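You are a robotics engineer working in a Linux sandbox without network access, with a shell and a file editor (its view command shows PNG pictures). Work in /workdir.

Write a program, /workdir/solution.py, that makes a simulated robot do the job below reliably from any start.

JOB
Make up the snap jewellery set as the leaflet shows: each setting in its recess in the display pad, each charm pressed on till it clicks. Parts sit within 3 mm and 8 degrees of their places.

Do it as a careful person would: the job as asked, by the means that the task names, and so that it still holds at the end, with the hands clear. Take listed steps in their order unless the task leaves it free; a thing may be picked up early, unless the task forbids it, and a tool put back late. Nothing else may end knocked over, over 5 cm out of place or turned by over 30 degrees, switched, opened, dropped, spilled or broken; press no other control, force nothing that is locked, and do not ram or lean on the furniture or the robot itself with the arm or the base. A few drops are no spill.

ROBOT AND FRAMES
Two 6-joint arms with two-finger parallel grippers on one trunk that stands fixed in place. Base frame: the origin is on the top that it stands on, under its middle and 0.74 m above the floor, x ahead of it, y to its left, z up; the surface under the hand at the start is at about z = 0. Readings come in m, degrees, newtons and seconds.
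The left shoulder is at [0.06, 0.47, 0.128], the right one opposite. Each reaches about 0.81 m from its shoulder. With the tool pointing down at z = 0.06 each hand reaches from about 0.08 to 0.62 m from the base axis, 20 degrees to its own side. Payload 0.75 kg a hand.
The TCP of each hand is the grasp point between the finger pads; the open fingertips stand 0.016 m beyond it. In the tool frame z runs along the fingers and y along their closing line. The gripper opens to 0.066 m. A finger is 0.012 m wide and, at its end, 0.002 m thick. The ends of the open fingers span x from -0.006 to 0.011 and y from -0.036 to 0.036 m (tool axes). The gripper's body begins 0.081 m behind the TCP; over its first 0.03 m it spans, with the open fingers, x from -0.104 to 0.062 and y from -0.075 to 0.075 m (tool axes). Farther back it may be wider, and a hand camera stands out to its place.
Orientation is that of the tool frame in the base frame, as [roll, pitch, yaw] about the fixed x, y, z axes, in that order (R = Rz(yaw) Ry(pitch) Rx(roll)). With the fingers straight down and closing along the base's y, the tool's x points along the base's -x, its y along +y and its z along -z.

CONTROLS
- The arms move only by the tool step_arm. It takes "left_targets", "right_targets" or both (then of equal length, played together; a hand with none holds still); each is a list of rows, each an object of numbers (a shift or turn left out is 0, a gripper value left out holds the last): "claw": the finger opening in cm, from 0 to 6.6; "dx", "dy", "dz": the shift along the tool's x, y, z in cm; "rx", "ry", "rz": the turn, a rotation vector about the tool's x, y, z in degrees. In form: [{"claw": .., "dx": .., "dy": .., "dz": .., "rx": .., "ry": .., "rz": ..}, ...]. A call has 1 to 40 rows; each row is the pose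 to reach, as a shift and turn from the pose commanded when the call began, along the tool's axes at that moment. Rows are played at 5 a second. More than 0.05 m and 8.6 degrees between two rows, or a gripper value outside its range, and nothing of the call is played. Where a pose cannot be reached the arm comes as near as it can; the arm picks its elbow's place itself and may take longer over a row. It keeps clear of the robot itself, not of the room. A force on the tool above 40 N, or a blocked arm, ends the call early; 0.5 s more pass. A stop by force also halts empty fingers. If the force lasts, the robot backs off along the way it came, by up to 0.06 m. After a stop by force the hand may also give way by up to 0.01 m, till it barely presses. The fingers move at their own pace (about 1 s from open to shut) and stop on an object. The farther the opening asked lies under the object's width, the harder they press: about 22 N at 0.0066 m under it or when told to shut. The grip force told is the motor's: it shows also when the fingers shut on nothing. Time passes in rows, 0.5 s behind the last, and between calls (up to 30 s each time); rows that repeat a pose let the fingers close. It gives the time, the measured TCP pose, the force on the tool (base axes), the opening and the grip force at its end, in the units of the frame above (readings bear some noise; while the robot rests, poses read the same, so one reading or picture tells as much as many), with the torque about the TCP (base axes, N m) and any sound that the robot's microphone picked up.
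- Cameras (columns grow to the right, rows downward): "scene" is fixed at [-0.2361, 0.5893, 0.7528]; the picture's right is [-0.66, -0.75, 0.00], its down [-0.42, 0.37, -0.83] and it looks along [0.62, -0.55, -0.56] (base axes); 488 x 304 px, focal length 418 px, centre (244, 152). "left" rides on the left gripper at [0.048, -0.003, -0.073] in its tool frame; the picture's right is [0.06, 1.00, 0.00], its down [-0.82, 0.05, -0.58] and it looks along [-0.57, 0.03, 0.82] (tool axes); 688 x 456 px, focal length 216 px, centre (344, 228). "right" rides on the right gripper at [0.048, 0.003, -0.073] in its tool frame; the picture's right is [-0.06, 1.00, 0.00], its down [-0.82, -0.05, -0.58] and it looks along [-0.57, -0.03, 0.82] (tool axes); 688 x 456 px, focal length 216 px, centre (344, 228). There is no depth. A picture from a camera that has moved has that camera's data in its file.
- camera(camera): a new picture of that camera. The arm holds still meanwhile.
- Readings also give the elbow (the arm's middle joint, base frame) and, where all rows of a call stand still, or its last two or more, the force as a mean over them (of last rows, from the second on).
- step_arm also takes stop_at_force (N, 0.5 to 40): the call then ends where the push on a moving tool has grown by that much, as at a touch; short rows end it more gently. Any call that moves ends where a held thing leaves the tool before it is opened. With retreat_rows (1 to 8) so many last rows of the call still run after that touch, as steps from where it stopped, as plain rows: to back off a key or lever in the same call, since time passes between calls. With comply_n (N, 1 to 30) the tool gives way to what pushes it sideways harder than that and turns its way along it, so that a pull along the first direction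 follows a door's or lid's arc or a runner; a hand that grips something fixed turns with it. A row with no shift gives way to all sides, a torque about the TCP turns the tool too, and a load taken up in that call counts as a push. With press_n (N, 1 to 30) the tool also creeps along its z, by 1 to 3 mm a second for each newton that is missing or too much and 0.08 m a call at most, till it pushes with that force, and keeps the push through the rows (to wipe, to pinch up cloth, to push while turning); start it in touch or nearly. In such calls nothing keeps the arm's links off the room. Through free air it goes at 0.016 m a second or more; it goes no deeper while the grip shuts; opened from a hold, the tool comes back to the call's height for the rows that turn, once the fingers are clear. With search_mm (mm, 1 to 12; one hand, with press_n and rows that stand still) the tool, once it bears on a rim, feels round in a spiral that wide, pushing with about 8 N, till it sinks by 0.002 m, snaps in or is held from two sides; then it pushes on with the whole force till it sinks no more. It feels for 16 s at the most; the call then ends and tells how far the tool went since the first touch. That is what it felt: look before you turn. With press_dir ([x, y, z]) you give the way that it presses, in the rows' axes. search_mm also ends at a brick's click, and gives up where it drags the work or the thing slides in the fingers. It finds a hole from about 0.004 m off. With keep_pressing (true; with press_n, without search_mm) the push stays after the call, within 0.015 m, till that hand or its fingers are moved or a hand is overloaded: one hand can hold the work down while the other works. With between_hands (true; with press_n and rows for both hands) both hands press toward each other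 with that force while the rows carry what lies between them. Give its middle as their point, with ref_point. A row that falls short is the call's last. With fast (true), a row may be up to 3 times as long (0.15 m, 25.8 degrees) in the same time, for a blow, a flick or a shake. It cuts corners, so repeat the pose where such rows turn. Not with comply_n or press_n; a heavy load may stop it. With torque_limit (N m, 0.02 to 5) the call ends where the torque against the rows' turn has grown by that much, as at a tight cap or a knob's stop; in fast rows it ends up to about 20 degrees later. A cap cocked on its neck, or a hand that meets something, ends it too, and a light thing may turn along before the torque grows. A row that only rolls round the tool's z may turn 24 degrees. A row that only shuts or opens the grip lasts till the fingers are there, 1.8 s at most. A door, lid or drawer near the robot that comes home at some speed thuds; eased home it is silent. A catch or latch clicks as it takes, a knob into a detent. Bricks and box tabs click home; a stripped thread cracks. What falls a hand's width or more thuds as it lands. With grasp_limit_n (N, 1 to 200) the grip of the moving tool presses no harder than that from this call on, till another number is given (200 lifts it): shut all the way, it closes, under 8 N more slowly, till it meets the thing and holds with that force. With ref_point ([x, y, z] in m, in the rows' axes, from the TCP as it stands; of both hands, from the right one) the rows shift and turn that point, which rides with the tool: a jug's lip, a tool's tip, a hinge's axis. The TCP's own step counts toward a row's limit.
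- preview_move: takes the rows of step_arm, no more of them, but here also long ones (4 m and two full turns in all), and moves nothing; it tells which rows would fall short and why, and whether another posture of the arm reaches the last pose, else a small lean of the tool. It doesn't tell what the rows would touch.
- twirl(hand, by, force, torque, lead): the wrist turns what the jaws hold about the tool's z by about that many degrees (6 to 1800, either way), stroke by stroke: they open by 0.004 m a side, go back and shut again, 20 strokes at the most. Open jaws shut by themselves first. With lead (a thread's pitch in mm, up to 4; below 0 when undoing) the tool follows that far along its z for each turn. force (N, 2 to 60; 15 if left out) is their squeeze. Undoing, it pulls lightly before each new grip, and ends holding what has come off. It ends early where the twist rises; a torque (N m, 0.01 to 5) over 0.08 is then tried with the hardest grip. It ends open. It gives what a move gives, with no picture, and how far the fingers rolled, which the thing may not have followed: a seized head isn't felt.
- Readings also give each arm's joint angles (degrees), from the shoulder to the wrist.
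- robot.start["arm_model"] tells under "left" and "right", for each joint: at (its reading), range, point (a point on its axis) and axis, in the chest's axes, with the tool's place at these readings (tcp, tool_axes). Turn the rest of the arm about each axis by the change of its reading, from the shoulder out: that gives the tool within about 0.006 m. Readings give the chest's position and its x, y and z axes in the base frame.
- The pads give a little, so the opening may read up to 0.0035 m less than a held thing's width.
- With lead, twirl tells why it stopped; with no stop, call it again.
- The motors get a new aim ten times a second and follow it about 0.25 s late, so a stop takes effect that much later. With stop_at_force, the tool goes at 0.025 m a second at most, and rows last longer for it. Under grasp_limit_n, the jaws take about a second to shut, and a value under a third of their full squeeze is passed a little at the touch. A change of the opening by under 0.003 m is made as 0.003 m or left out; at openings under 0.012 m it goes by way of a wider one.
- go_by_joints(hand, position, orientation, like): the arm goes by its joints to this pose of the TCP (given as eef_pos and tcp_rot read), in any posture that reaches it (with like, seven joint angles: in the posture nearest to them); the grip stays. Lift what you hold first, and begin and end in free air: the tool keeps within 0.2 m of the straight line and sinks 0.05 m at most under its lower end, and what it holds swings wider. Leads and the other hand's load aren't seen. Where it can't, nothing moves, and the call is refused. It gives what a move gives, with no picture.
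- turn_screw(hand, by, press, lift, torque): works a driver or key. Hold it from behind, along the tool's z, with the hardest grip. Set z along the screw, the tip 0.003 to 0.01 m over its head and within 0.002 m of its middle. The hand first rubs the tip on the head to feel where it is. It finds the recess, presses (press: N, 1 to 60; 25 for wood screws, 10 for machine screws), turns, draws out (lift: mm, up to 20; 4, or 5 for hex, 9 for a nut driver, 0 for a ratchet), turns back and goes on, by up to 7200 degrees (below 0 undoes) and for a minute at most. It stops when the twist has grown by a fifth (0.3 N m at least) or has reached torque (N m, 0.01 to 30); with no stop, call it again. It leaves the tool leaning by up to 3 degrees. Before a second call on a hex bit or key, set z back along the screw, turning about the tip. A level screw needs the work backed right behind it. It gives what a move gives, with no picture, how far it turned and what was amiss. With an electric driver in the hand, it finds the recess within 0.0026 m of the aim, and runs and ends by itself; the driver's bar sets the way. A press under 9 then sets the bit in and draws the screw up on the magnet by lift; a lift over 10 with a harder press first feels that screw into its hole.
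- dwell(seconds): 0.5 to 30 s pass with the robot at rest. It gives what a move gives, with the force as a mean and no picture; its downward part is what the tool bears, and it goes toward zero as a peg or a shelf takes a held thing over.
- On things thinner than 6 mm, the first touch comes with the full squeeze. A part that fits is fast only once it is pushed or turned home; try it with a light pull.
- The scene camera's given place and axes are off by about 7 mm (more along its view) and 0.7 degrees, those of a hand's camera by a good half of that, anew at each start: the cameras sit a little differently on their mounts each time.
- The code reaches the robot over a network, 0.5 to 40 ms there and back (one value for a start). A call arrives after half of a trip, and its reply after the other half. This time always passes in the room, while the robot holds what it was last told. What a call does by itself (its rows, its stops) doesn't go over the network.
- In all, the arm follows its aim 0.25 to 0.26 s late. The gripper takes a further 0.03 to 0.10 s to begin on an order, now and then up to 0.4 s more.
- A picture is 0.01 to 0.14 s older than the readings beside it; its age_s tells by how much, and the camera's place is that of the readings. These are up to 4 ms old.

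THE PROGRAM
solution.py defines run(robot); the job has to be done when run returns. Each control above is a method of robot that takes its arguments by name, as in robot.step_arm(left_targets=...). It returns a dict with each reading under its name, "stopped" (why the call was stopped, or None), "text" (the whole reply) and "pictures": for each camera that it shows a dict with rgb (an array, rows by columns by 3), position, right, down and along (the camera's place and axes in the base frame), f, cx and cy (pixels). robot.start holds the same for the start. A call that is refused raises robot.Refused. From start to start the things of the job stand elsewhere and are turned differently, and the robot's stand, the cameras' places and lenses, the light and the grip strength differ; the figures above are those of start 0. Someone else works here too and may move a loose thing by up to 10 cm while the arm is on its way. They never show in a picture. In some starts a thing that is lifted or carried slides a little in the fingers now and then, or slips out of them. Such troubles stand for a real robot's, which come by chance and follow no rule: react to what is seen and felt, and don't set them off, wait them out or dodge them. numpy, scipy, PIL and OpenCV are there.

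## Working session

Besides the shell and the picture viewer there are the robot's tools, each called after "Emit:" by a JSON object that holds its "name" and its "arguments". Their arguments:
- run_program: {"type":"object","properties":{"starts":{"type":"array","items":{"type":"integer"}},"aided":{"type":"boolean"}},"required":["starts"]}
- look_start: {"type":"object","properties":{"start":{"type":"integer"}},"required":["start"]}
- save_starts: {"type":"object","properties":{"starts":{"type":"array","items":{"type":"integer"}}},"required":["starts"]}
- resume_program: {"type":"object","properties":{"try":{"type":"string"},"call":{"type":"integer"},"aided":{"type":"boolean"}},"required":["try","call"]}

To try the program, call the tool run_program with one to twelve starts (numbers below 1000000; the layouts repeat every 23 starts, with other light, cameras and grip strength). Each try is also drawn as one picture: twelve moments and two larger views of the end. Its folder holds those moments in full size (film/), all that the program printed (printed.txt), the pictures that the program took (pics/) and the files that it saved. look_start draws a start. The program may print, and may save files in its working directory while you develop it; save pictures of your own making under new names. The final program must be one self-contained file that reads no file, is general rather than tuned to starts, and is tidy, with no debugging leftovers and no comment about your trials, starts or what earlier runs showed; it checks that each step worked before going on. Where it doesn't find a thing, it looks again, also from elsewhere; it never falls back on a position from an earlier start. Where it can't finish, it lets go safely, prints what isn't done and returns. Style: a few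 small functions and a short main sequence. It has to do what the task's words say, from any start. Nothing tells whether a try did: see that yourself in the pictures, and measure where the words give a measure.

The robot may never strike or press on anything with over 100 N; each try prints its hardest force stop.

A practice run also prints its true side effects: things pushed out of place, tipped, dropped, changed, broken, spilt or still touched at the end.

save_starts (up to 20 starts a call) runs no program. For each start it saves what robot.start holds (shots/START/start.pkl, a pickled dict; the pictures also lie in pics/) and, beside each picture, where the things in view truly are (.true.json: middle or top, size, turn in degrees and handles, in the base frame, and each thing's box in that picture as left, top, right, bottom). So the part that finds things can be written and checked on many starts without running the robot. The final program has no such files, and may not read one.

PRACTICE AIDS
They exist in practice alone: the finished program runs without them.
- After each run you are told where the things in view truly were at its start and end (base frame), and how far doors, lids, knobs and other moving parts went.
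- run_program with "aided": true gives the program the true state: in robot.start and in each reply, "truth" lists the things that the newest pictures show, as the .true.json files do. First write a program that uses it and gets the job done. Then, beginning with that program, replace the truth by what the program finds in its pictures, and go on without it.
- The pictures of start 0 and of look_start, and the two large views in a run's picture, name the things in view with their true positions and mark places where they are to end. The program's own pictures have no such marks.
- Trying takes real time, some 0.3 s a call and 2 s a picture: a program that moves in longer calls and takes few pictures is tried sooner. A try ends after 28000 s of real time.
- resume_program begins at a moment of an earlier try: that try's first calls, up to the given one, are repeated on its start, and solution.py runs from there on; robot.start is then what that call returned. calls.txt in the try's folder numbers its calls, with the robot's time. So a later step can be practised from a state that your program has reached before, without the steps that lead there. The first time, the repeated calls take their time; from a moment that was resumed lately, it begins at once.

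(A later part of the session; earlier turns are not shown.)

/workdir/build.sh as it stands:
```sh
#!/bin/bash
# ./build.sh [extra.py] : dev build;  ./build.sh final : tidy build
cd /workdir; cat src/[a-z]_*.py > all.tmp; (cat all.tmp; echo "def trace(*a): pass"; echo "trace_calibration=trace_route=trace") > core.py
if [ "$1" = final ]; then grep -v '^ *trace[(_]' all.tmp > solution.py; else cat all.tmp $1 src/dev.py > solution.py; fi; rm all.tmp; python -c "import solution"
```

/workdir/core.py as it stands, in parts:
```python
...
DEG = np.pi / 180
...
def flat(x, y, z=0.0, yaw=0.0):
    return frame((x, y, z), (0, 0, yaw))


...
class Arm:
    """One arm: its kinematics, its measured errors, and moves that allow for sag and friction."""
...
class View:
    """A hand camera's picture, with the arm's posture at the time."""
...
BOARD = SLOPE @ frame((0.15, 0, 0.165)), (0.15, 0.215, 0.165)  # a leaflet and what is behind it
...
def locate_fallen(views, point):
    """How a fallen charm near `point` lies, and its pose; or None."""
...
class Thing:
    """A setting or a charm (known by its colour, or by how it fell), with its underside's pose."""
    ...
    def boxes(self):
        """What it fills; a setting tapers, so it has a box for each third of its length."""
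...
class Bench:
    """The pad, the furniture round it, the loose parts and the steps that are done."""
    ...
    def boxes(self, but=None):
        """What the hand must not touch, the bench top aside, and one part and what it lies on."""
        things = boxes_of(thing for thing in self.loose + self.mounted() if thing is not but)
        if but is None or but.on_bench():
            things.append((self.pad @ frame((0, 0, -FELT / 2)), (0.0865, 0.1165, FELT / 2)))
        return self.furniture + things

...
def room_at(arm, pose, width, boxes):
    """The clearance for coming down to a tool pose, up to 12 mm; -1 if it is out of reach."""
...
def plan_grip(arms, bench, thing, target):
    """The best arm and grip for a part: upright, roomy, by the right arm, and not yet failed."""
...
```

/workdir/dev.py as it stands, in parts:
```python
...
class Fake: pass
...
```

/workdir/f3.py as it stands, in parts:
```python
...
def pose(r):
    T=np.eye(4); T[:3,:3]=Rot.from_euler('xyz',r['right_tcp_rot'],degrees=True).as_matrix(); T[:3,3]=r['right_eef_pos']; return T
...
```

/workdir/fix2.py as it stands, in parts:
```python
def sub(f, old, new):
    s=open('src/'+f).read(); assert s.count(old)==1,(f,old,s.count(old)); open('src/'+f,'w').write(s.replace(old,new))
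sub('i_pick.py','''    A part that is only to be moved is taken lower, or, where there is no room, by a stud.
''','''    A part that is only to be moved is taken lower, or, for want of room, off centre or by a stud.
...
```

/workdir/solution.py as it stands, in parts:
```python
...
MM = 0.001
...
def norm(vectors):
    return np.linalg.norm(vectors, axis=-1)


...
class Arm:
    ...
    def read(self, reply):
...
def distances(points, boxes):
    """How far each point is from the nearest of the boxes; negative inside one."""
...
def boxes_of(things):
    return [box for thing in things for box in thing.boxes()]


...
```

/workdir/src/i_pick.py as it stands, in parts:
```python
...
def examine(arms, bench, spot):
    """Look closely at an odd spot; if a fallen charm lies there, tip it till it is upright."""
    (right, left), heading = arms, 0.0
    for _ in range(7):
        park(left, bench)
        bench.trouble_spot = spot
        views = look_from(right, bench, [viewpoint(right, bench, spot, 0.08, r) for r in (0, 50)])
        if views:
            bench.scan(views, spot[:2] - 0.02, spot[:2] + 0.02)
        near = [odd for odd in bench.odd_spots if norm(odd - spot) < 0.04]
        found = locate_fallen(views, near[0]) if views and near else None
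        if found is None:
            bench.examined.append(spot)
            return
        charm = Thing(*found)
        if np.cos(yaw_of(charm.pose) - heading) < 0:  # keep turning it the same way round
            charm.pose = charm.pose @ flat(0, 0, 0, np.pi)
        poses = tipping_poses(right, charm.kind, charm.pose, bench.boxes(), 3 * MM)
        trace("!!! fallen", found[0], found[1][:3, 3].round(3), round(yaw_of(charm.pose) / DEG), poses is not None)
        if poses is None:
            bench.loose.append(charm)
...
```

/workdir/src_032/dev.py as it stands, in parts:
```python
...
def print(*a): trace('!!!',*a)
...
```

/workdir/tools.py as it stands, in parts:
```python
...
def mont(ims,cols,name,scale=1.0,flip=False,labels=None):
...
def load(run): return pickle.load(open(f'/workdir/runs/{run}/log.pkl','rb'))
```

View /workdir/v/a.png

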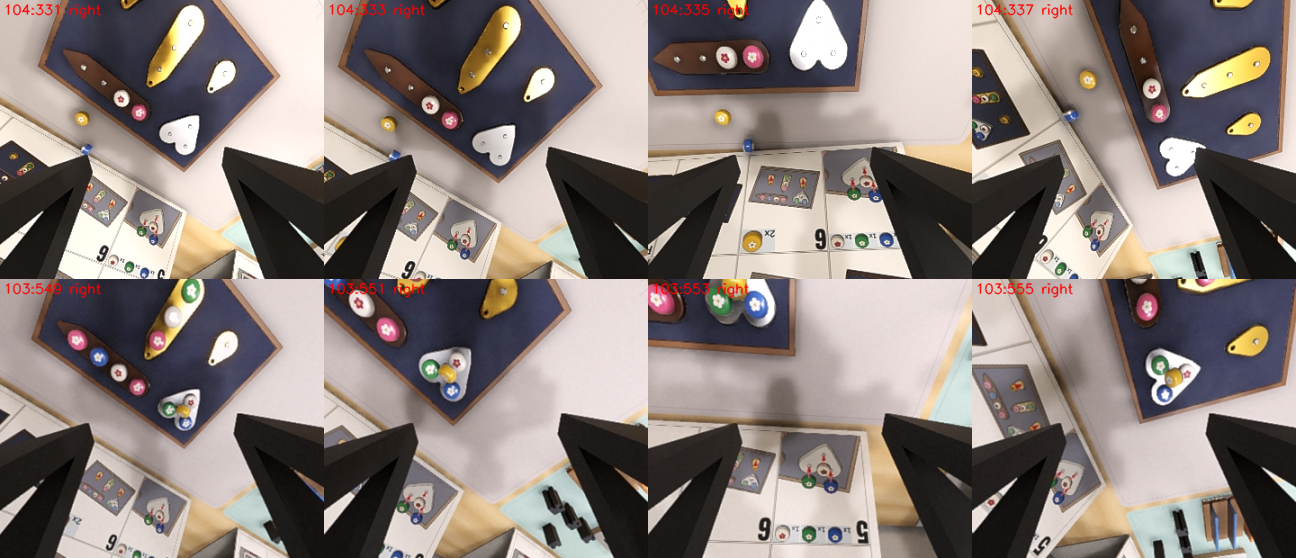

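```bash
cd /workdir && cat > t95.py <<'EOF'
from t51 import *
L=load('034_start104'); r=Fake(); r.start=L[0][2]; arms=Arm(r,'right'),Arm(r,'left'); A=arms[0]
A.errors,pad=[l[2] for l in L if l[1]=='calib'][0]
V={}; n=-1
for i,(nm,k,x) in enumerate(L):
    if nm!='note': n+=1
    if nm=='camera' and 330<n<343:
        A.q,A.width=L[i+1][2][:2]; V[n]=View(A,x['pictures']['right'])
del L
core.trace=print
print(list(V))
vs=[V[339],V[341]]
f=locate_fallen(vs,np.array([0.529,-0.205,0])); print(f)
b=Bench(pad,arms); b.furniture[0]=(flat(0.539,-0.204,0,3.4*DEG)@BOARD[0],BOARD[1])
if f:
    th=Thing(*f); p=plan_grip(arms,b,th,None); print(p.width,round(np.arccos(-p.hold[2,2])/DEG),room_at(p.arm,th.pose@p.hold,p.width+th.spare,b.boxes()))
mont([v.rgb.astype(np.uint8) for v in vs],2,'a',0.9)
EOF
timeout 300 python t95.py
```

```text
[331, 333, 335, 337, 339, 341]
      fallen upturned 0.31
      fallen on edge 0.59
('on edge', array([[-0.0527,  0.9986,  0.    ,  0.5294],
       [-0.9986, -0.0527,  0.    , -0.2039],
       [ 0.    ,  0.    ,  1.    ,  0.    ],
       [ 0.    ,  0.    ,  0.    ,  1.    ]]))
0.0115 0 0.0034703121748686783
```

View /workdir/v/a.png

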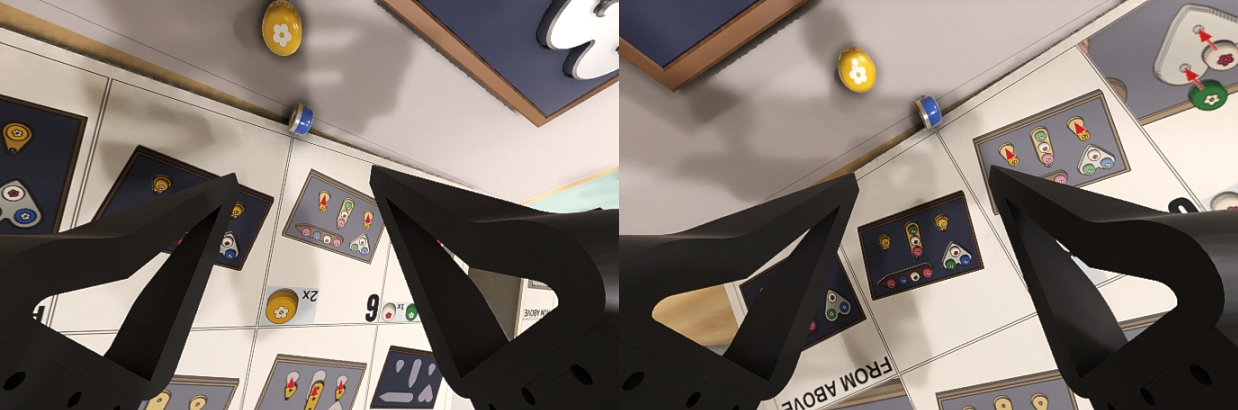

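```bash
cd /workdir && cat > fix4.py <<'EOF'
exec(open('fix2.py').read().split("sub('i_pick")[0])
sub('i_pick.py','''        near = [odd for odd in bench.odd_spots if norm(odd - spot) < 0.04]
''','''        near = [odd for odd in bench.odd_spots if norm(odd - spot) < 0.04]
        if distances(spot, boxes_of(bench.loose)) > 8 * MM:
            near.append(spot)
''')
EOF
python fix4.py && ./build.sh final && awk 'length>100' solution.py; grep -n "trace\|pickle\|open(" solution.py; wc -l solution.py; python -m pyflakes solution.py 2>&1 | head; grep -n "box()" solution.py; ./build.sh; timeout 560 python t51.py 0 3 4 8 11 12 14 20
```

```text
1731 solution.py
python3.13: No module named pyflakes
0 11 slide:r22/12  pendant:l0/4 
3 10 pendant:l0/5  earring:r30/3 
4 12 green:r22/7 
8 10 slide:l0/12 
11 8 
12 12 slide:r22/12  pendant:l0/4 
14 13 slide:r22/12  pendant:l0/12  earring:l7/6 
20 11 slide:l14/12  pendant:l0/5 
```

```bash
cd /workdir && ./build.sh final && cp -r src src_034 && cp solution.py final_034.py && grep -c trace solution.py; tail -22 solution.py
```

```text
0
            for arm in arms:
                park(arm, bench)
            return
        except (Mishap, arms[0].robot.Refused) as trouble:
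            print(f"Withdrawing: {trouble}")


def run(robot):
    arms = Arm(robot, "right"), Arm(robot, "left")
    bench = find_bench(arms)
    if bench is None:
        print("Nothing is done: the display pad was not found.")
        return
    try:
        survey(arms[0], bench)
        for step in STEPS:
            carry_out(arms, bench, step)
        inspect(arms[0], bench)
    except (Mishap, robot.Refused) as trouble:
        print(f"Giving up: {trouble}")
    withdraw(arms, bench)
    print("Not done: " + "; ".join(map(describe, bench.to_do())) if bench.to_do() else "All done.")
```

Emit:
{"name": "run_program", "arguments": {"starts": [200,201,202,203,204,205,206,207,208,209,210,211]}}

```text
start 200: the program ran to its end; ended at 747 s after 475 calls; force stops 0; side effects: none; picture: runs/035_start200/film.png
truly, at the start (base frame, m): hair slide middle [0.502, 0.016, 0.006], turned 81.0 degrees; long pendant middle [0.29, 0.025, 0.006], turned -73.0 degrees; heart brooch middle [0.417, 0.007, 0.006], turned 179.0 degrees; drop earring middle [0.183, -0.087, 0.006], turned 75.0 degrees; drop earring middle [0.536, 0.124, 0.006], turned 43.0 degrees; pink snap charm middle [0.508, -0.113, 0.006], turned 118.0 degrees; white snap charm middle [0.24, -0.203, 0.006], turned 160.0 degrees; blue snap charm middle [0.185, -0.378, 0.006], turned -86.0 degrees; pink snap charm middle [0.41, -0.471, 0.006], turned 55.0 degrees; green snap charm middle [0.496, -0.375, 0.006], turned 149.0 degrees; white snap charm middle [0.28, -0.347, 0.006], turned -39.0 degrees; pink snap charm middle [0.356, -0.544, 0.006], turned -84.0 degrees; blue snap charm middle [0.209, -0.142, 0.006], turned -89.0 degrees; green snap charm middle [0.342, -0.496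, 0.006], turned 54.0 degrees; white snap charm middle [0.337, -0.346, 0.006], turned 125.0 degrees; yellow snap charm middle [0.441, -0.358, 0.006], turned 39.0 degrees
truly, at the end (base frame, m): hair slide middle [0.426, -0.226, 0.021], turned -90.0 degrees; long pendant middle [0.352, -0.19, 0.021], turned -89.0 degrees; heart brooch middle [0.41, -0.118, 0.021], turned -91.0 degrees; drop earring middle [0.335, -0.128, 0.021], turned -89.0 degrees; drop earring middle [0.335, -0.253, 0.021], turned -92.0 degrees; pink snap charm middle [0.426, -0.181, 0.029], turned 118.0 degrees; white snap charm middle [0.426, -0.207, 0.029], turned -169.0 degrees; blue snap charm middle [0.424, -0.104, 0.029], turned -27.0 degrees; pink snap charm middle [0.426, -0.259, 0.029], turned 146.0 degrees; green snap charm middle [0.321, -0.19, 0.029], turned 103.0 degrees; white snap charm middle [0.399, -0.118, 0.029], turned -69.0 degrees; pink snap charm middle [0.373, -0.189, 0.029], turned -23.0 degrees; blue snap charm middle [0.426, -0.233, 0.029], turned -74.0 degrees; green snap charm middle [0.424, -0.133, 0.029], turned 114.0 degrees; white snap charm middle [0.347, -0.19, 0.029], turned 111.0 degrees; yellow snap charm middle [0.328, -0.128, 0.029], turned 84.0 degrees
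All done.

start 201: the program ran to its end; ended at 730 s after 467 calls; force stops 0; side effects: none; picture: runs/035_start201/film.png
truly, at the start (base frame, m): hair slide middle [0.495, -0.002, 0.006], turned -86.0 degrees; long pendant middle [0.414, 0.023, 0.006], turned -36.0 degrees; heart brooch middle [0.113, 0.048, 0.006], turned 150.0 degrees; drop earring middle [0.116, -0.072, 0.006], turned 0.0 degrees; drop earring middle [0.205, 0.014, 0.006], turned -75.0 degrees; pink snap charm middle [0.39, -0.431, 0.006], turned 85.0 degrees; white snap charm middle [0.496, -0.322, 0.006], turned 165.0 degrees; blue snap charm middle [0.147, -0.271, 0.006], turned 109.0 degrees; pink snap charm middle [0.194, -0.554, 0.006], turned -120.0 degrees; green snap charm middle [0.22, -0.054, 0.006], turned 112.0 degrees; pink snap charm middle [0.512, -0.444, 0.006], turned 26.0 degrees; blue snap charm middle [0.279, -0.424, 0.006], turned 135.0 degrees; yellow snap charm middle [0.355, -0.4, 0.006], turned -90.0 degrees; yellow snap charm middle [0.251, -0.308, 0.006], turned -66.0 degrees; moulding base plate middle [0.375, 0.374, 0.033], turned -90.0 degrees; mould box leaflet middle [0.639, 0.374, 0.133], turned -90.0 degrees
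truly, at the end (base frame, m): hair slide middle [0.428, -0.225, 0.021], turned -89.0 degrees; long pendant middle [0.353, -0.189, 0.021], turned -90.0 degrees; heart brooch middle [0.412, -0.118, 0.021], turned -90.0 degrees; drop earring middle [0.336, -0.252, 0.021], turned -91.0 degrees; drop earring middle [0.336, -0.128, 0.021], turned -89.0 degrees; pink snap charm middle [0.427, -0.18, 0.029], turned 115.0 degrees; white snap charm middle [0.427, -0.206, 0.029], turned -119.0 degrees; blue snap charm middle [0.428, -0.232, 0.029], turned 124.0 degrees; pink snap charm middle [0.375, -0.189, 0.029], turned -75.0 degrees; green snap charm middle [0.425, -0.133, 0.029], turned 111.0 degrees; white snap charm middle [0.349, -0.189, 0.029], turned -134.0 degrees; pink snap charm middle [0.428, -0.258, 0.029], turned 131.0 degrees; blue snap charm middle [0.425, -0.104, 0.029], turned 165.0 degrees; green snap charm middle [0.323, -0.189, 0.029], turned 51.0 degrees; white snap charm middle [0.4, -0.118, 0.029], turned 106.0 degrees; yellow snap charm middle [0.33, -0.252, 0.029], turned -60.0 degrees
All done.

start 202: the program ran to its end; ended at 1108 s after 693 calls; force stops 0; side effects: none; picture: runs/035_start202/film.png
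truly, at the start (base frame, m): hair slide middle [0.497, 0.093, 0.006], turned -75.0 degrees; long pendant middle [0.313, -0.023, 0.006], turned -71.0 degrees; heart brooch middle [0.438, -0.022, 0.006], turned 178.0 degrees; drop earring middle [0.203, 0.002, 0.006], turned -152.0 degrees; drop earring middle [0.204, -0.078, 0.006], turned 54.0 degrees; pink snap charm middle [0.5, -0.065, 0.006], turned 119.0 degrees; white snap charm middle [0.329, -0.403, 0.006], turned -96.0 degrees; blue snap charm middle [0.266, -0.516, 0.006], turned 142.0 degrees; pink snap charm middle [0.375, -0.448, 0.006], turned -167.0 degrees; green snap charm middle [0.249, -0.241, 0.006], turned 59.0 degrees; white snap charm middle [0.309, -0.544, 0.006], turned 57.0 degrees; pink snap charm middle [0.478, -0.367, 0.006], turned -173.0 degrees; blue snap charm middle [0.26, -0.422, 0.006], turned 65.0 degrees; green snap charm middle [0.39, -0.495, 0.006], turned 80.0 degrees; white snap charm middle [0.197, -0.307, 0.006], turned 9.0 degrees; yellow snap charm middle [0.331, -0.496, 0.006], turned 162.0 degrees
truly, at the end (base frame, m): hair slide middle [0.426, -0.227, 0.021], turned -90.0 degrees; long pendant middle [0.352, -0.192, 0.021], turned -89.0 degrees; heart brooch middle [0.41, -0.119, 0.021], turned -90.0 degrees; drop earring middle [0.335, -0.254, 0.021], turned -89.0 degrees; drop earring middle [0.334, -0.13, 0.021], turned -87.0 degrees; pink snap charm middle [0.426, -0.182, 0.029], turned 119.0 degrees; white snap charm middle [0.426, -0.208, 0.029], turned -20.0 degrees; blue snap charm middle [0.424, -0.105, 0.029], turned -158.0 degrees; pink snap charm middle [0.373, -0.191, 0.029], turned -121.0 degrees; green snap charm middle [0.321, -0.192, 0.029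], turned 44.0 degrees; white snap charm middle [0.347, -0.192, 0.029], turned 89.0 degrees; pink snap charm middle [0.426, -0.26, 0.029], turned -113.0 degrees; blue snap charm middle [0.426, -0.234, 0.029], turned 126.0 degrees; green snap charm middle [0.423, -0.134, 0.029], turned 140.0 degrees; white snap charm middle [0.399, -0.119, 0.029], turned -34.0 degrees; yellow snap charm middle [0.328, -0.254, 0.029], turned -153.0 degrees
pendant into its recess: the fingers did not close on it
pendant into its recess: it does not show seated
heart into its recess: it does not show seated
All done.

start 203: the program ran to its end; ended at 866 s after 533 calls; force stops 0; side effects: none; picture: runs/035_start203/film.png
truly, at the start (base frame, m): hair slide middle [0.454, 0.023, 0.006], turned -69.0 degrees; long pendant middle [0.213, -0.003, 0.006], turned -172.0 degrees; heart brooch middle [0.347, -0.01, 0.006], turned 111.0 degrees; drop earring middle [0.126, 0.063, 0.006], turned 95.0 degrees; drop earring middle [0.222, -0.255, 0.006], turned -50.0 degrees; pink snap charm middle [0.331, -0.584, 0.006], turned 59.0 degrees; white snap charm middle [0.304, -0.381, 0.006], turned -36.0 degrees; blue snap charm middle [0.414, -0.372, 0.006], turned -74.0 degrees; pink snap charm middle [0.255, -0.337, 0.006], turned -133.0 degrees; white snap charm middle [0.361, -0.438, 0.006], turned 151.0 degrees; pink snap charm middle [0.254, -0.447, 0.006], turned 81.0 degrees; blue snap charm middle [0.371, -0.337, 0.006], turned -17.0 degrees; green snap charm middle [0.498, -0.108, 0.006], turned 12.0 degrees; white snap charm middle [0.494, -0.365, 0.006], turned 91.0 degrees; yellow snap charm middle [0.392, -0.51, 0.006], turned 120.0 degrees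; yellow snap charm middle [0.349, -0.514, 0.006], turned -69.0 degrees
truly, at the end (base frame, m): hair slide middle [0.426, -0.227, 0.021], turned -90.0 degrees; long pendant middle [0.351, -0.19, 0.021], turned -90.0 degrees; heart brooch middle [0.41, -0.118, 0.021], turned -91.0 degrees; drop earring middle [0.335, -0.252, 0.021], turned -92.0 degrees; drop earring middle [0.335, -0.128, 0.021], turned -91.0 degrees; pink snap charm middle [0.373, -0.19, 0.029], turned 44.0 degrees; white snap charm middle [0.426, -0.208, 0.029], turned 39.0 degrees; blue snap charm middle [0.424, -0.104, 0.029], turned -45.0 degrees; pink snap charm middle [0.426, -0.182, 0.029], turned -119.0 degrees; green snap charm middle [0.424, -0.133, 0.029], turned -80.0 degrees; white snap charm middle [0.399, -0.118, 0.029], turned -30.0 degrees; pink snap charm middle [0.426, -0.26, 0.029], turned 133.0 degrees; blue snap charm middle [0.426, -0.234, 0.029], turned -2.0 degrees; green snap charm middle [0.321, -0.19, 0.029], turned -4.0 degrees; white snap charm middle [0.347, -0.19, 0.029], turned 121.0 degrees; yellow snap charm middle [0.328, -0.252, 0.029], turned -9.0 degrees
slide into its recess: something is in the way of the fingers
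green charm on the heart: stopped in row 6 (right hand): the held thing left the tool; the commanded pose is now the measured one
All done.

start 204: the program ran to its end; ended at 818 s after 524 calls; force stops 0; side effects: none; picture: runs/035_start204/film.png
truly, at the start (base frame, m): hair slide middle [0.494, 0.025, 0.006], turned -77.0 degrees; long pendant middle [0.365, 0.054, 0.006], turned -94.0 degrees; heart brooch middle [0.403, -0.016, 0.006], turned -87.0 degrees; drop earring middle [0.182, -0.111, 0.006], turned -116.0 degrees; drop earring middle [0.5, -0.092, 0.006], turned -55.0 degrees; pink snap charm middle [0.493, -0.404, 0.006], turned -178.0 degrees; white snap charm middle [0.499, -0.464, 0.006], turned -81.0 degrees; blue snap charm middle [0.287, -0.4, 0.006], turned 42.0 degrees; pink snap charm middle [0.158, -0.345, 0.006], turned -38.0 degrees; green snap charm middle [0.203, -0.177, 0.006], turned -20.0 degrees; white snap charm middle [0.438, -0.441, 0.006], turned 70.0 degrees; pink snap charm middle [0.308, -0.532, 0.006], turned 176.0 degrees; blue snap charm middle [0.485, -0.155, 0.006], turned 91.0 degrees; green snap charm middle [0.21, -0.359, 0.006], turned -98.0 degrees; white snap charm middle [0.219, -0.228, 0.006], turned 105.0 degrees; yellow snap charm middle [0.47, -0.342, 0.006], turned -34.0 degrees
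truly, at the end (base frame, m): hair slide middle [0.427, -0.225, 0.021], turned -90.0 degrees; long pendant middle [0.352, -0.19, 0.021], turned -89.0 degrees; heart brooch middle [0.411, -0.118, 0.021], turned -91.0 degrees; drop earring middle [0.335, -0.252, 0.021], turned -92.0 degrees; drop earring middle [0.336, -0.128, 0.021], turned -91.0 degrees; pink snap charm middle [0.427, -0.18, 0.029], turned -147.0 degrees; white snap charm middle [0.399, -0.118, 0.029], turned -81.0 degrees; blue snap charm middle [0.425, -0.104, 0.029], turned 72.0 degrees; pink snap charm middle [0.427, -0.258, 0.029], turned -8.0 degrees; green snap charm middle [0.321, -0.19, 0.029], turned -65.0 degrees; white snap charm middle [0.347, -0.19, 0.029], turned 85.0 degrees; pink snap charm middle [0.373, -0.189, 0.029], turned -123.0 degrees; blue snap charm middle [0.427, -0.232, 0.029], turned -180.0 degrees; green snap charm middle [0.424, -0.133, 0.029], turned -69.0 degrees; white snap charm middle [0.427, -0.206, 0.029], turned 121.0 degrees; yellow snap charm middle [0.329, -0.128, 0.029], turned 11.0 degrees
All done.

start 205: the program ran to its end; ended at 858 s after 545 calls; force stops 0; side effects: none; picture: runs/035_start205/film.png
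truly, at the start (base frame, m): hair slide middle [0.495, 0.055, 0.006], turned -87.0 degrees; long pendant middle [0.398, 0.065, 0.006], turned -95.0 degrees; heart brooch middle [0.401, -0.007, 0.006], turned 68.0 degrees; drop earring middle [0.308, 0.061, 0.006], turned 136.0 degrees; drop earring middle [0.277, -0.006, 0.006], turned 87.0 degrees; pink snap charm middle [0.236, -0.31, 0.006], turned -23.0 degrees; white snap charm middle [0.495, -0.151, 0.006], turned -56.0 degrees; blue snap charm middle [0.305, -0.414, 0.006], turned 43.0 degrees; white snap charm middle [0.237, -0.13, 0.006], turned 96.0 degrees; blue snap charm middle [0.433, -0.435, 0.006], turned -155.0 degrees; green snap charm middle [0.469, -0.395, 0.006], turned 19.0 degrees; white snap charm middle [0.128, -0.301, 0.006], turned -95.0 degrees; yellow snap charm middle [0.258, -0.203, 0.006], turned -69.0 degrees; yellow snap charm middle [0.182, -0.283, 0.006], turned 18.0 degrees; moulding base plate middle [0.375, 0.374, 0.033], turned -90.0 degrees; mould box leaflet middle [0.639, 0.374, 0.133], turned -90.0 degrees
truly, at the end (base frame, m): hair slide middle [0.427, -0.227, 0.021], turned -90.0 degrees; long pendant middle [0.352, -0.19, 0.021], turned -89.0 degrees; heart brooch middle [0.411, -0.119, 0.021], turned -90.0 degrees; drop earring middle [0.335, -0.252, 0.021], turned -90.0 degrees; drop earring middle [0.335, -0.128, 0.021], turned -88.0 degrees; pink snap charm middle [0.427, -0.182, 0.029], turned -43.0 degrees; white snap charm middle [0.427, -0.208, 0.029], turned -11.0 degrees; blue snap charm middle [0.427, -0.234, 0.029], turned 104.0 degrees; pink snap charm middle [0.427, -0.26, 0.029], turned -31.0 degrees; green snap charm middle [0.424, -0.133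, 0.029], turned 145.0 degrees; white snap charm middle [0.348, -0.19, 0.029], turned 50.0 degrees; pink snap charm middle [0.374, -0.189, 0.029], turned -165.0 degrees; blue snap charm middle [0.424, -0.104, 0.029], turned -110.0 degrees; green snap charm middle [0.322, -0.191, 0.029], turned 18.0 degrees; white snap charm middle [0.399, -0.119, 0.029], turned -155.0 degrees; yellow snap charm middle [0.329, -0.129, 0.029], turned -38.0 degrees
All done.

start 206: the program ran to its end; ended at 801 s after 504 calls; force stops 0; side effects: none; picture: runs/035_start206/film.png
truly, at the start (base frame, m): hair slide middle [0.468, 0.012, 0.006], turned -108.0 degrees; long pendant middle [0.186, 0.038, 0.006], turned -112.0 degrees; heart brooch middle [0.208, -0.073, 0.006], turned -40.0 degrees; drop earring middle [0.297, 0.044, 0.006], turned -176.0 degrees; drop earring middle [0.497, -0.165, 0.006], turned -162.0 degrees; pink snap charm middle [0.518, -0.403, 0.006], turned 92.0 degrees; white snap charm middle [0.49, -0.306, 0.006], turned -37.0 degrees; blue snap charm middle [0.373, -0.445, 0.006], turned -34.0 degrees; pink snap charm middle [0.265, -0.379, 0.006], turned -95.0 degrees; green snap charm middle [0.495, -0.25, 0.006], turned 125.0 degrees; white snap charm middle [0.306, -0.031, 0.006], turned -109.0 degrees; pink snap charm middle [0.32, -0.363, 0.006], turned 102.0 degrees; blue snap charm middle [0.498, -0.113, 0.006], turned -101.0 degrees; white snap charm middle [0.188, -0.364, 0.006], turned -35.0 degrees; yellow snap charm middle [0.368, -0.392, 0.006], turned 96.0 degrees; yellow snap charm middle [0.573, -0.433, 0.006], turned -5.0 degrees
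truly, at the end (base frame, m): hair slide middle [0.428, -0.225, 0.021], turned -89.0 degrees; long pendant middle [0.352, -0.19, 0.021], turned -90.0 degrees; heart brooch middle [0.412, -0.117, 0.021], turned -90.0 degrees; drop earring middle [0.335, -0.251, 0.021], turned -90.0 degrees; drop earring middle [0.336, -0.127, 0.021], turned -91.0 degrees; pink snap charm middle [0.374, -0.19, 0.029], turned 167.0 degrees; white snap charm middle [0.428, -0.206, 0.029], turned 38.0 degrees; blue snap charm middle [0.425, -0.102, 0.029], turned 11.0 degrees; pink snap charm middle [0.428, -0.258, 0.029], turned -35.0 degrees; green snap charm middle [0.322, -0.189, 0.029], turned 110.0 degrees; white snap charm middle [0.348, -0.19, 0.029], turned -168.0 degrees; pink snap charm middle [0.427, -0.18, 0.029], turned 103.0 degrees; blue snap charm middle [0.428, -0.232, 0.029], turned -161.0 degrees; green snap charm middle [0.425, -0.131, 0.029], turned -133.0 degrees; white snap charm middle [0.4, -0.117, 0.029], turned 101.0 degrees; yellow snap charm middle [0.33, -0.127, 0.029], turned 124.0 degrees
All done.

start 207: the program ran to its end; ended at 843 s after 516 calls; force stops 0; side effects: none; picture: runs/035_start207/film.png
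truly, at the start (base frame, m): hair slide middle [0.479, 0.023, 0.006], turned -94.0 degrees; long pendant middle [0.382, 0.059, 0.006], turned -93.0 degrees; heart brooch middle [0.308, -0.022, 0.006], turned -88.0 degrees; drop earring middle [0.237, 0.069, 0.006], turned -23.0 degrees; drop earring middle [0.296, 0.052, 0.006], turned 165.0 degrees; pink snap charm middle [0.207, -0.259, 0.006], turned -89.0 degrees; white snap charm middle [0.096, -0.333, 0.006], turned 21.0 degrees; blue snap charm middle [0.412, -0.377, 0.006], turned 175.0 degrees; pink snap charm middle [0.564, -0.446, 0.006], turned -162.0 degrees; green snap charm middle [0.496, -0.373, 0.006], turned 27.0 degrees; white snap charm middle [0.195, -0.537, 0.006], turned 66.0 degrees; pink snap charm middle [0.25, -0.049, 0.006], turned 146.0 degrees; blue snap charm middle [0.222, -0.429, 0.006], turned 148.0 degrees; green snap charm middle [0.184, -0.165, 0.006], turned -11.0 degrees; white snap charm middle [0.355, -0.543, 0.006], turned -116.0 degrees; yellow snap charm middle [0.313, -0.487, 0.006], turned -149.0 degrees
truly, at the end (base frame, m): hair slide middle [0.426, -0.227, 0.021], turned -90.0 degrees; long pendant middle [0.353, -0.19, 0.021], turned -89.0 degrees; heart brooch middle [0.412, -0.119, 0.021], turned -90.0 degrees; drop earring middle [0.335, -0.252, 0.021], turned -86.0 degrees; drop earring middle [0.336, -0.129, 0.021], turned -88.0 degrees; pink snap charm middle [0.426, -0.182, 0.029], turned -104.0 degrees; white snap charm middle [0.426, -0.208, 0.029], turned 36.0 degrees; blue snap charm middle [0.426, -0.234, 0.029], turned -110.0 degrees; pink snap charm middle [0.374, -0.19, 0.029], turned -11.0 degrees; green snap charm middle [0.425, -0.133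, 0.029], turned 72.0 degrees; white snap charm middle [0.4, -0.119, 0.029], turned -99.0 degrees; pink snap charm middle [0.426, -0.26, 0.029], turned 147.0 degrees; blue snap charm middle [0.425, -0.104, 0.029], turned -151.0 degrees; green snap charm middle [0.322, -0.191, 0.029], turned -70.0 degrees; white snap charm middle [0.348, -0.19, 0.029], turned -100.0 degrees; yellow snap charm middle [0.329, -0.253, 0.029], turned -104.0 degrees
All done.

start 208: the program ran to its end; ended at 705 s after 446 calls; force stops 0; side effects: none; picture: runs/035_start208/film.png
truly, at the start (base frame, m): hair slide middle [0.41, 0.018, 0.006], turned -94.0 degrees; long pendant middle [0.167, -0.184, 0.006], turned -70.0 degrees; heart brooch middle [0.305, 0.036, 0.006], turned -165.0 degrees; drop earring middle [0.147, 0.076, 0.006], turned -123.0 degrees; drop earring middle [0.292, -0.42, 0.006], turned -104.0 degrees; pink snap charm middle [0.152, -0.32, 0.006], turned -154.0 degrees; white snap charm middle [0.399, -0.457, 0.006], turned -90.0 degrees; blue snap charm middle [0.256, -0.201, 0.006], turned 172.0 degrees; green snap charm middle [0.269, -0.342, 0.006], turned -102.0 degrees; white snap charm middle [0.479, -0.378, 0.006], turned 166.0 degrees; pink snap charm middle [0.559, -0.445, 0.006], turned 17.0 degrees; blue snap charm middle [0.223, -0.303, 0.006], turned -23.0 degrees; green snap charm middle [0.361, -0.5, 0.006], turned 140.0 degrees; white snap charm middle [0.504, -0.429, 0.006], turned 155.0 degrees; yellow snap charm middle [0.204, -0.371, 0.006], turned 64.0 degrees; yellow snap charm middle [0.309, -0.473, 0.006], turned -74.0 degrees
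truly, at the end (base frame, m): hair slide middle [0.43, -0.225, 0.021], turned -89.0 degrees; long pendant middle [0.354, -0.19, 0.021], turned -89.0 degrees; heart brooch middle [0.413, -0.117, 0.021], turned -88.0 degrees; drop earring middle [0.339, -0.252, 0.021], turned -91.0 degrees; drop earring middle [0.337, -0.128, 0.021], turned -89.0 degrees; pink snap charm middle [0.429, -0.18, 0.029], turned -168.0 degrees; white snap charm middle [0.35, -0.19, 0.029], turned -74.0 degrees; blue snap charm middle [0.43, -0.232, 0.029], turned -142.0 degrees; pink snap charm middle [0.376, -0.189, 0.029], turned -88.0 degrees; green snap charm middle [0.324, -0.19, 0.029], turned -131.0 degrees; white snap charm middle [0.429, -0.206, 0.029], turned -133.0 degrees; pink snap charm middle [0.43, -0.258, 0.029], turned 3.0 degrees; blue snap charm middle [0.426, -0.102, 0.029], turned -20.0 degrees; green snap charm middle [0.427, -0.131, 0.029], turned -143.0 degrees; white snap charm middle [0.401, -0.117, 0.029], turned -38.0 degrees; yellow snap charm middle [0.33, -0.128, 0.029], turned 80.0 degrees
All done.

start 209: the program ran to its end; ended at 993 s after 607 calls; force stops 0; side effects: none; picture: runs/035_start209/film.png
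truly, at the start (base frame, m): hair slide middle [0.532, 0.068, 0.006], turned -177.0 degrees; long pendant middle [0.142, -0.077, 0.006], turned -2.0 degrees; heart brooch middle [0.393, 0.014, 0.006], turned -145.0 degrees; drop earring middle [0.477, 0.157, 0.006], turned 3.0 degrees; drop earring middle [0.503, -0.238, 0.006], turned -22.0 degrees; pink snap charm middle [0.236, -0.261, 0.006], turned -91.0 degrees; white snap charm middle [0.353, -0.352, 0.006], turned 50.0 degrees; blue snap charm middle [0.441, -0.336, 0.006], turned -165.0 degrees; pink snap charm middle [0.495, -0.095, 0.006], turned -9.0 degrees; green snap charm middle [0.256, -0.025, 0.006], turned -102.0 degrees; white snap charm middle [0.451, -0.454, 0.006], turned 174.0 degrees; pink snap charm middle [0.298, -0.36, 0.006], turned -57.0 degrees; blue snap charm middle [0.511, -0.543, 0.006], turned 66.0 degrees; green snap charm middle [0.478, -0.363, 0.006], turned 96.0 degrees; white snap charm middle [0.251, -0.115, 0.006], turned -154.0 degrees; yellow snap charm middle [0.173, -0.233, 0.006], turned 80.0 degrees
truly, at the end (base frame, m): hair slide middle [0.428, -0.227, 0.021], turned -91.0 degrees; long pendant middle [0.352, -0.19, 0.021], turned -89.0 degrees; heart brooch middle [0.411, -0.119, 0.021], turned -90.0 degrees; drop earring middle [0.335, -0.252, 0.021], turned -91.0 degrees; drop earring middle [0.336, -0.129, 0.021], turned -90.0 degrees; pink snap charm middle [0.427, -0.26, 0.029], turned -61.0 degrees; white snap charm middle [0.428, -0.208, 0.029], turned 125.0 degrees; blue snap charm middle [0.428, -0.234, 0.029], turned -15.0 degrees; pink snap charm middle [0.428, -0.182, 0.029], turned -10.0 degrees; green snap charm middle [0.322, -0.191,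 0.029], turned -162.0 degrees; white snap charm middle [0.348, -0.19, 0.029], turned 174.0 degrees; pink snap charm middle [0.374, -0.19, 0.029], turned -41.0 degrees; blue snap charm middle [0.425, -0.104, 0.029], turned 126.0 degrees; green snap charm middle [0.425, -0.133, 0.029], turned 140.0 degrees; white snap charm middle [0.4, -0.119, 0.029], turned -23.0 degrees; yellow snap charm middle [0.329, -0.129, 0.029], turned 64.0 degrees
earring into its recess: the fingers did not close on it
All done.

start 210: the program ran to its end; ended at 944 s after 599 calls; force stops 0; side effects: none; picture: runs/035_start210/film.png
truly, at the start (base frame, m): hair slide middle [0.222, -0.027, 0.006], turned 177.0 degrees; long pendant middle [0.404, 0.07, 0.006], turned -86.0 degrees; heart brooch middle [0.363, 0.003, 0.006], turned -90.0 degrees; drop earring middle [0.221, 0.066, 0.006], turned -175.0 degrees; drop earring middle [0.317, 0.07, 0.006], turned -85.0 degrees; pink snap charm middle [0.236, -0.248, 0.006], turned 5.0 degrees; white snap charm middle [0.562, -0.443, 0.006], turned -141.0 degrees; blue snap charm middle [0.357, -0.348, 0.006], turned 81.0 degrees; pink snap charm middle [0.391, -0.502, 0.006], turned 146.0 degrees; green snap charm middle [0.177, -0.238, 0.006], turned -85.0 degrees; white snap charm middle [0.317, -0.381, 0.006], turned -126.0 degrees; pink snap charm middle [0.472, -0.347, 0.006], turned -164.0 degrees; blue snap charm middle [0.213, -0.172, 0.006], turned -20.0 degrees; green snap charm middle [0.233, -0.375, 0.006], turned 79.0 degrees; white snap charm middle [0.318, -0.463, 0.006], turned 45.0 degrees; yellow snap charm middle [0.172, -0.353, 0.006], turned 44.0 degrees
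truly, at the end (base frame, m): hair slide middle [0.426, -0.227, 0.021], turned -90.0 degrees; long pendant middle [0.352, -0.191, 0.021], turned -90.0 degrees; heart brooch middle [0.412, -0.119, 0.021], turned -89.0 degrees; drop earring middle [0.336, -0.252, 0.021], turned -91.0 degrees; drop earring middle [0.335, -0.129, 0.021], turned -90.0 degrees; pink snap charm middle [0.426, -0.182, 0.029], turned -5.0 degrees; white snap charm middle [0.4, -0.119, 0.029], turned 37.0 degrees; blue snap charm middle [0.426, -0.234, 0.029], turned 141.0 degrees; pink snap charm middle [0.374, -0.191, 0.029], turned -153.0 degrees; green snap charm middle [0.322, -0.191, 0.029], turned -147.0 degrees; white snap charm middle [0.426, -0.208, 0.029], turned -50.0 degrees; pink snap charm middle [0.426, -0.26, 0.029], turned -119.0 degrees; blue snap charm middle [0.425, -0.105, 0.029], turned -33.0 degrees; green snap charm middle [0.426, -0.134, 0.029], turned 112.0 degrees; white snap charm middle [0.348, -0.191, 0.029], turned 44.0 degrees; yellow snap charm middle [0.33, -0.252, 0.029], turned 28.0 degrees
earring into its recess: it does not show seated
All done.

start 211: the program ran to its end; ended at 832 s after 525 calls; force stops 0; side effects: none; picture: runs/035_start211/film.png
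truly, at the start (base frame, m): hair slide middle [0.404, 0.003, 0.006], turned 95.0 degrees; long pendant middle [0.223, -0.009, 0.006], turned 26.0 degrees; heart brooch middle [0.317, 0.024, 0.006], turned 95.0 degrees; drop earring middle [0.056, -0.195, 0.006], turned 89.0 degrees; drop earring middle [0.185, -0.402, 0.006], turned 104.0 degrees; pink snap charm middle [0.119, -0.099, 0.006], turned 75.0 degrees; white snap charm middle [0.107, -0.306, 0.006], turned 79.0 degrees; blue snap charm middle [0.122, -0.213, 0.006], turned -123.0 degrees; pink snap charm middle [0.279, -0.476, 0.006], turned 69.0 degrees; green snap charm middle [0.36, -0.393, 0.006], turned -94.0 degrees; white snap charm middle [0.231, -0.34, 0.006], turned -88.0 degrees; pink snap charm middle [0.395, -0.293, 0.006], turned -70.0 degrees; blue snap charm middle [0.42, -0.223, 0.006], turned -5.0 degrees; green snap charm middle [0.176, -0.45, 0.006], turned 0.0 degrees; white snap charm middle [0.283, -0.371, 0.006], turned -97.0 degrees; yellow snap charm middle [0.374, -0.351, 0.006], turned 10.0 degrees
truly, at the end (base frame, m): hair slide middle [0.328, -0.225, 0.021], turned -90.0 degrees; long pendant middle [0.253, -0.189, 0.021], turned -90.0 degrees; heart brooch middle [0.312, -0.118, 0.021], turned -89.0 degrees; drop earring middle [0.236, -0.128, 0.021], turned -90.0 degrees; drop earring middle [0.236, -0.252, 0.021], turned -90.0 degrees; pink snap charm middle [0.328, -0.258, 0.029], turned 90.0 degrees; white snap charm middle [0.3, -0.118, 0.029], turned 171.0 degrees; blue snap charm middle [0.325, -0.104, 0.029], turned -138.0 degrees; pink snap charm middle [0.274, -0.189, 0.029], turned 129.0 degrees; green snap charm middle [0.222, -0.189, 0.029], turned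 -110.0 degrees; white snap charm middle [0.328, -0.206, 0.029], turned -43.0 degrees; pink snap charm middle [0.327, -0.18, 0.029], turned -55.0 degrees; blue snap charm middle [0.328, -0.232, 0.029], turned -79.0 degrees; green snap charm middle [0.326, -0.133, 0.029], turned 29.0 degrees; white snap charm middle [0.248, -0.189, 0.029], turned -127.0 degrees; yellow snap charm middle [0.229, -0.251, 0.029], turned 53.0 degrees
earring into its recess: it does not show seated
All done.
```

```bash
cd /workdir && ls runs/035_start200 runs/035_start200/film; ls runs/035_start200/pics | tail -4; cat > t96.py <<'EOF'
import glob,sys,cv2,numpy as np
run=sys.argv[1]; ims=[]
for d in sorted(glob.glob(f'runs/{run}_start*')):
    p=sorted(glob.glob(d+'/pics/*right.png'))[-1]; im=cv2.imread(p)[0:300,144:544].copy()
    cv2.putText(im,d.split('start')[1],(4,18),0,0.6,(0,0,255),2); ims.append(im)
while len(ims)%4: ims.append(ims[0]*0)
cv2.imwrite('v/a.png',np.vstack([np.hstack(ims[i:i+4]) for i in range(0,len(ims),4)]))
EOF
python t96.py 035
```

```text
runs/035_start200:
calls.txt
film
film.png
pics
printed.txt
solution.py

runs/035_start200/film:
00_0s.png
01_26s.png
02_54s.png
03_116s.png
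04_146s.png
05_185s.png
06_235s.png
07_292s.png
08_362s.png
09_498s.png
10_618s.png
11_747s.png
519_right.json
519_right.png
521_right.json
521_right.png
```

View /workdir/v/a.png

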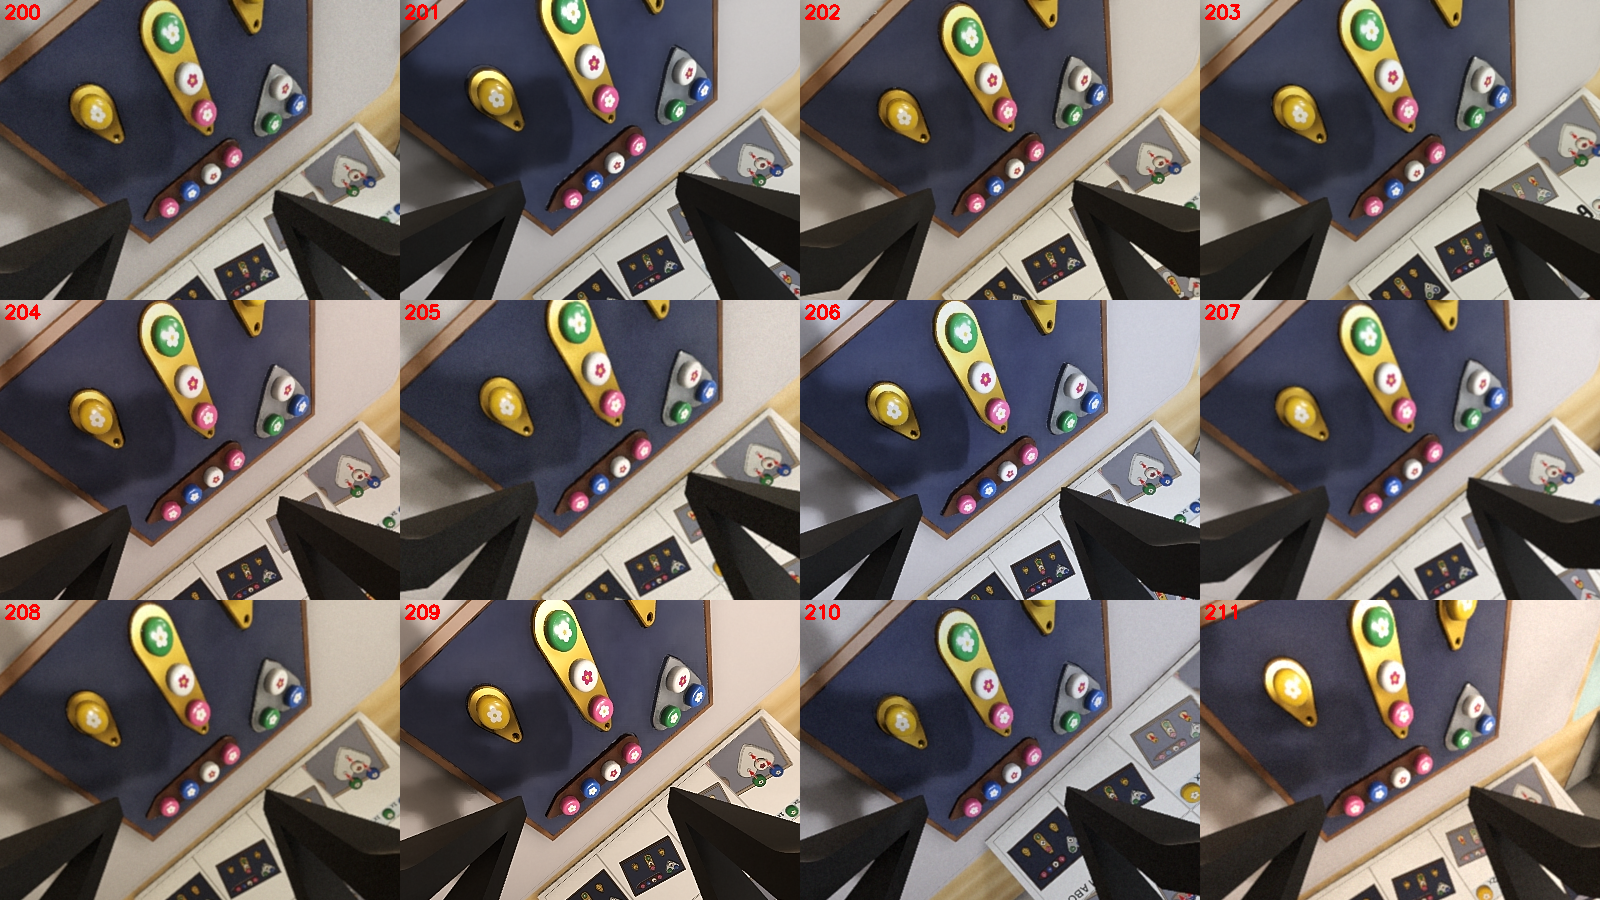

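View /workdir/runs/035_start202/film.png

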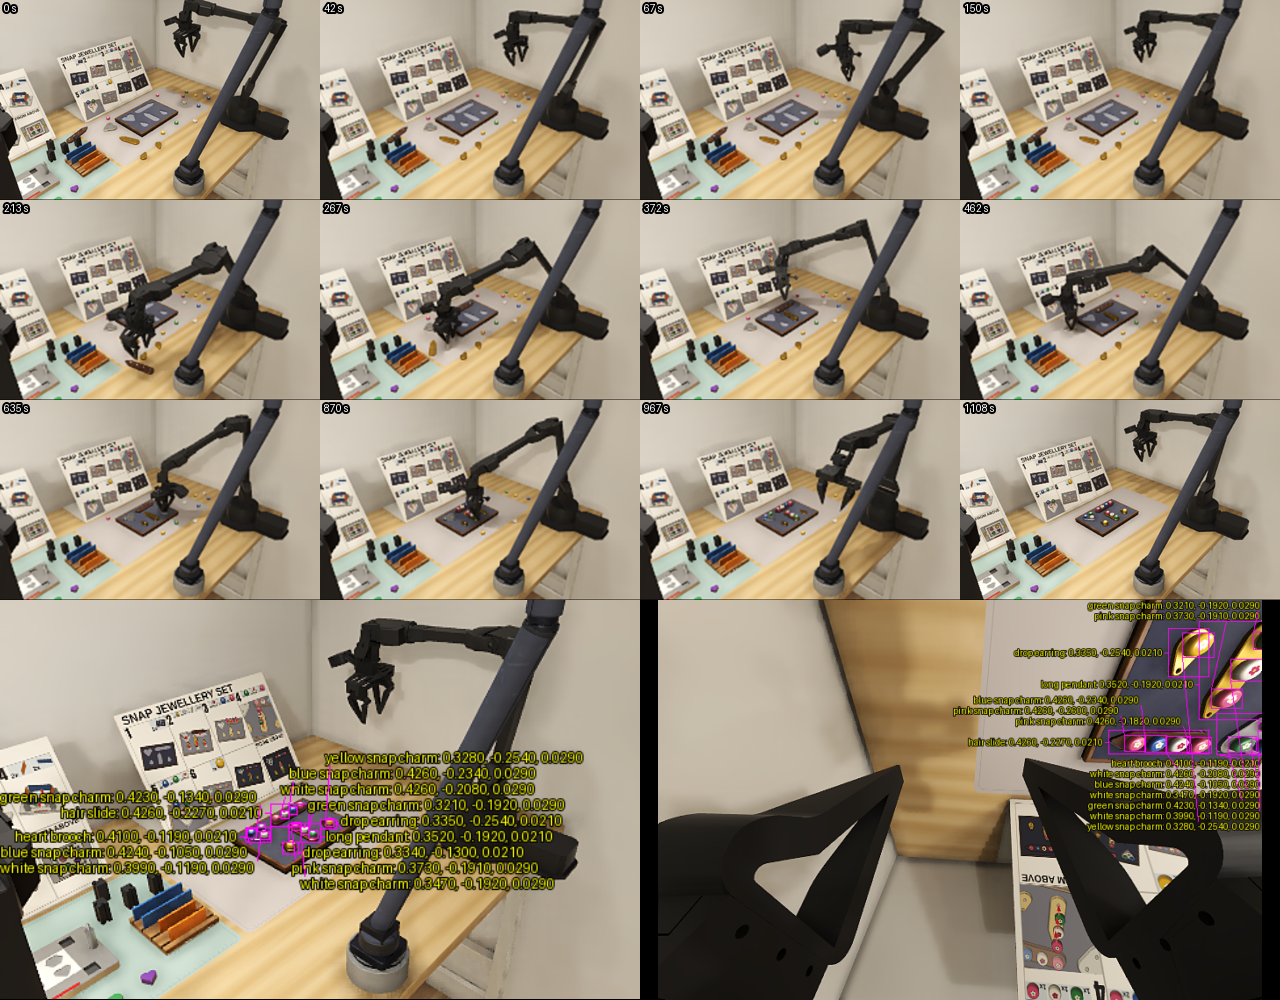

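```bash
cd /workdir && sed -i "s/\[-1\]; im=cv2.imread(p)\[0:300,144:544\]/[-2]; im=cv2.imread(p)[0:300,144:544]/" t96.py && python t96.py 035
```

```text
(no output)
```

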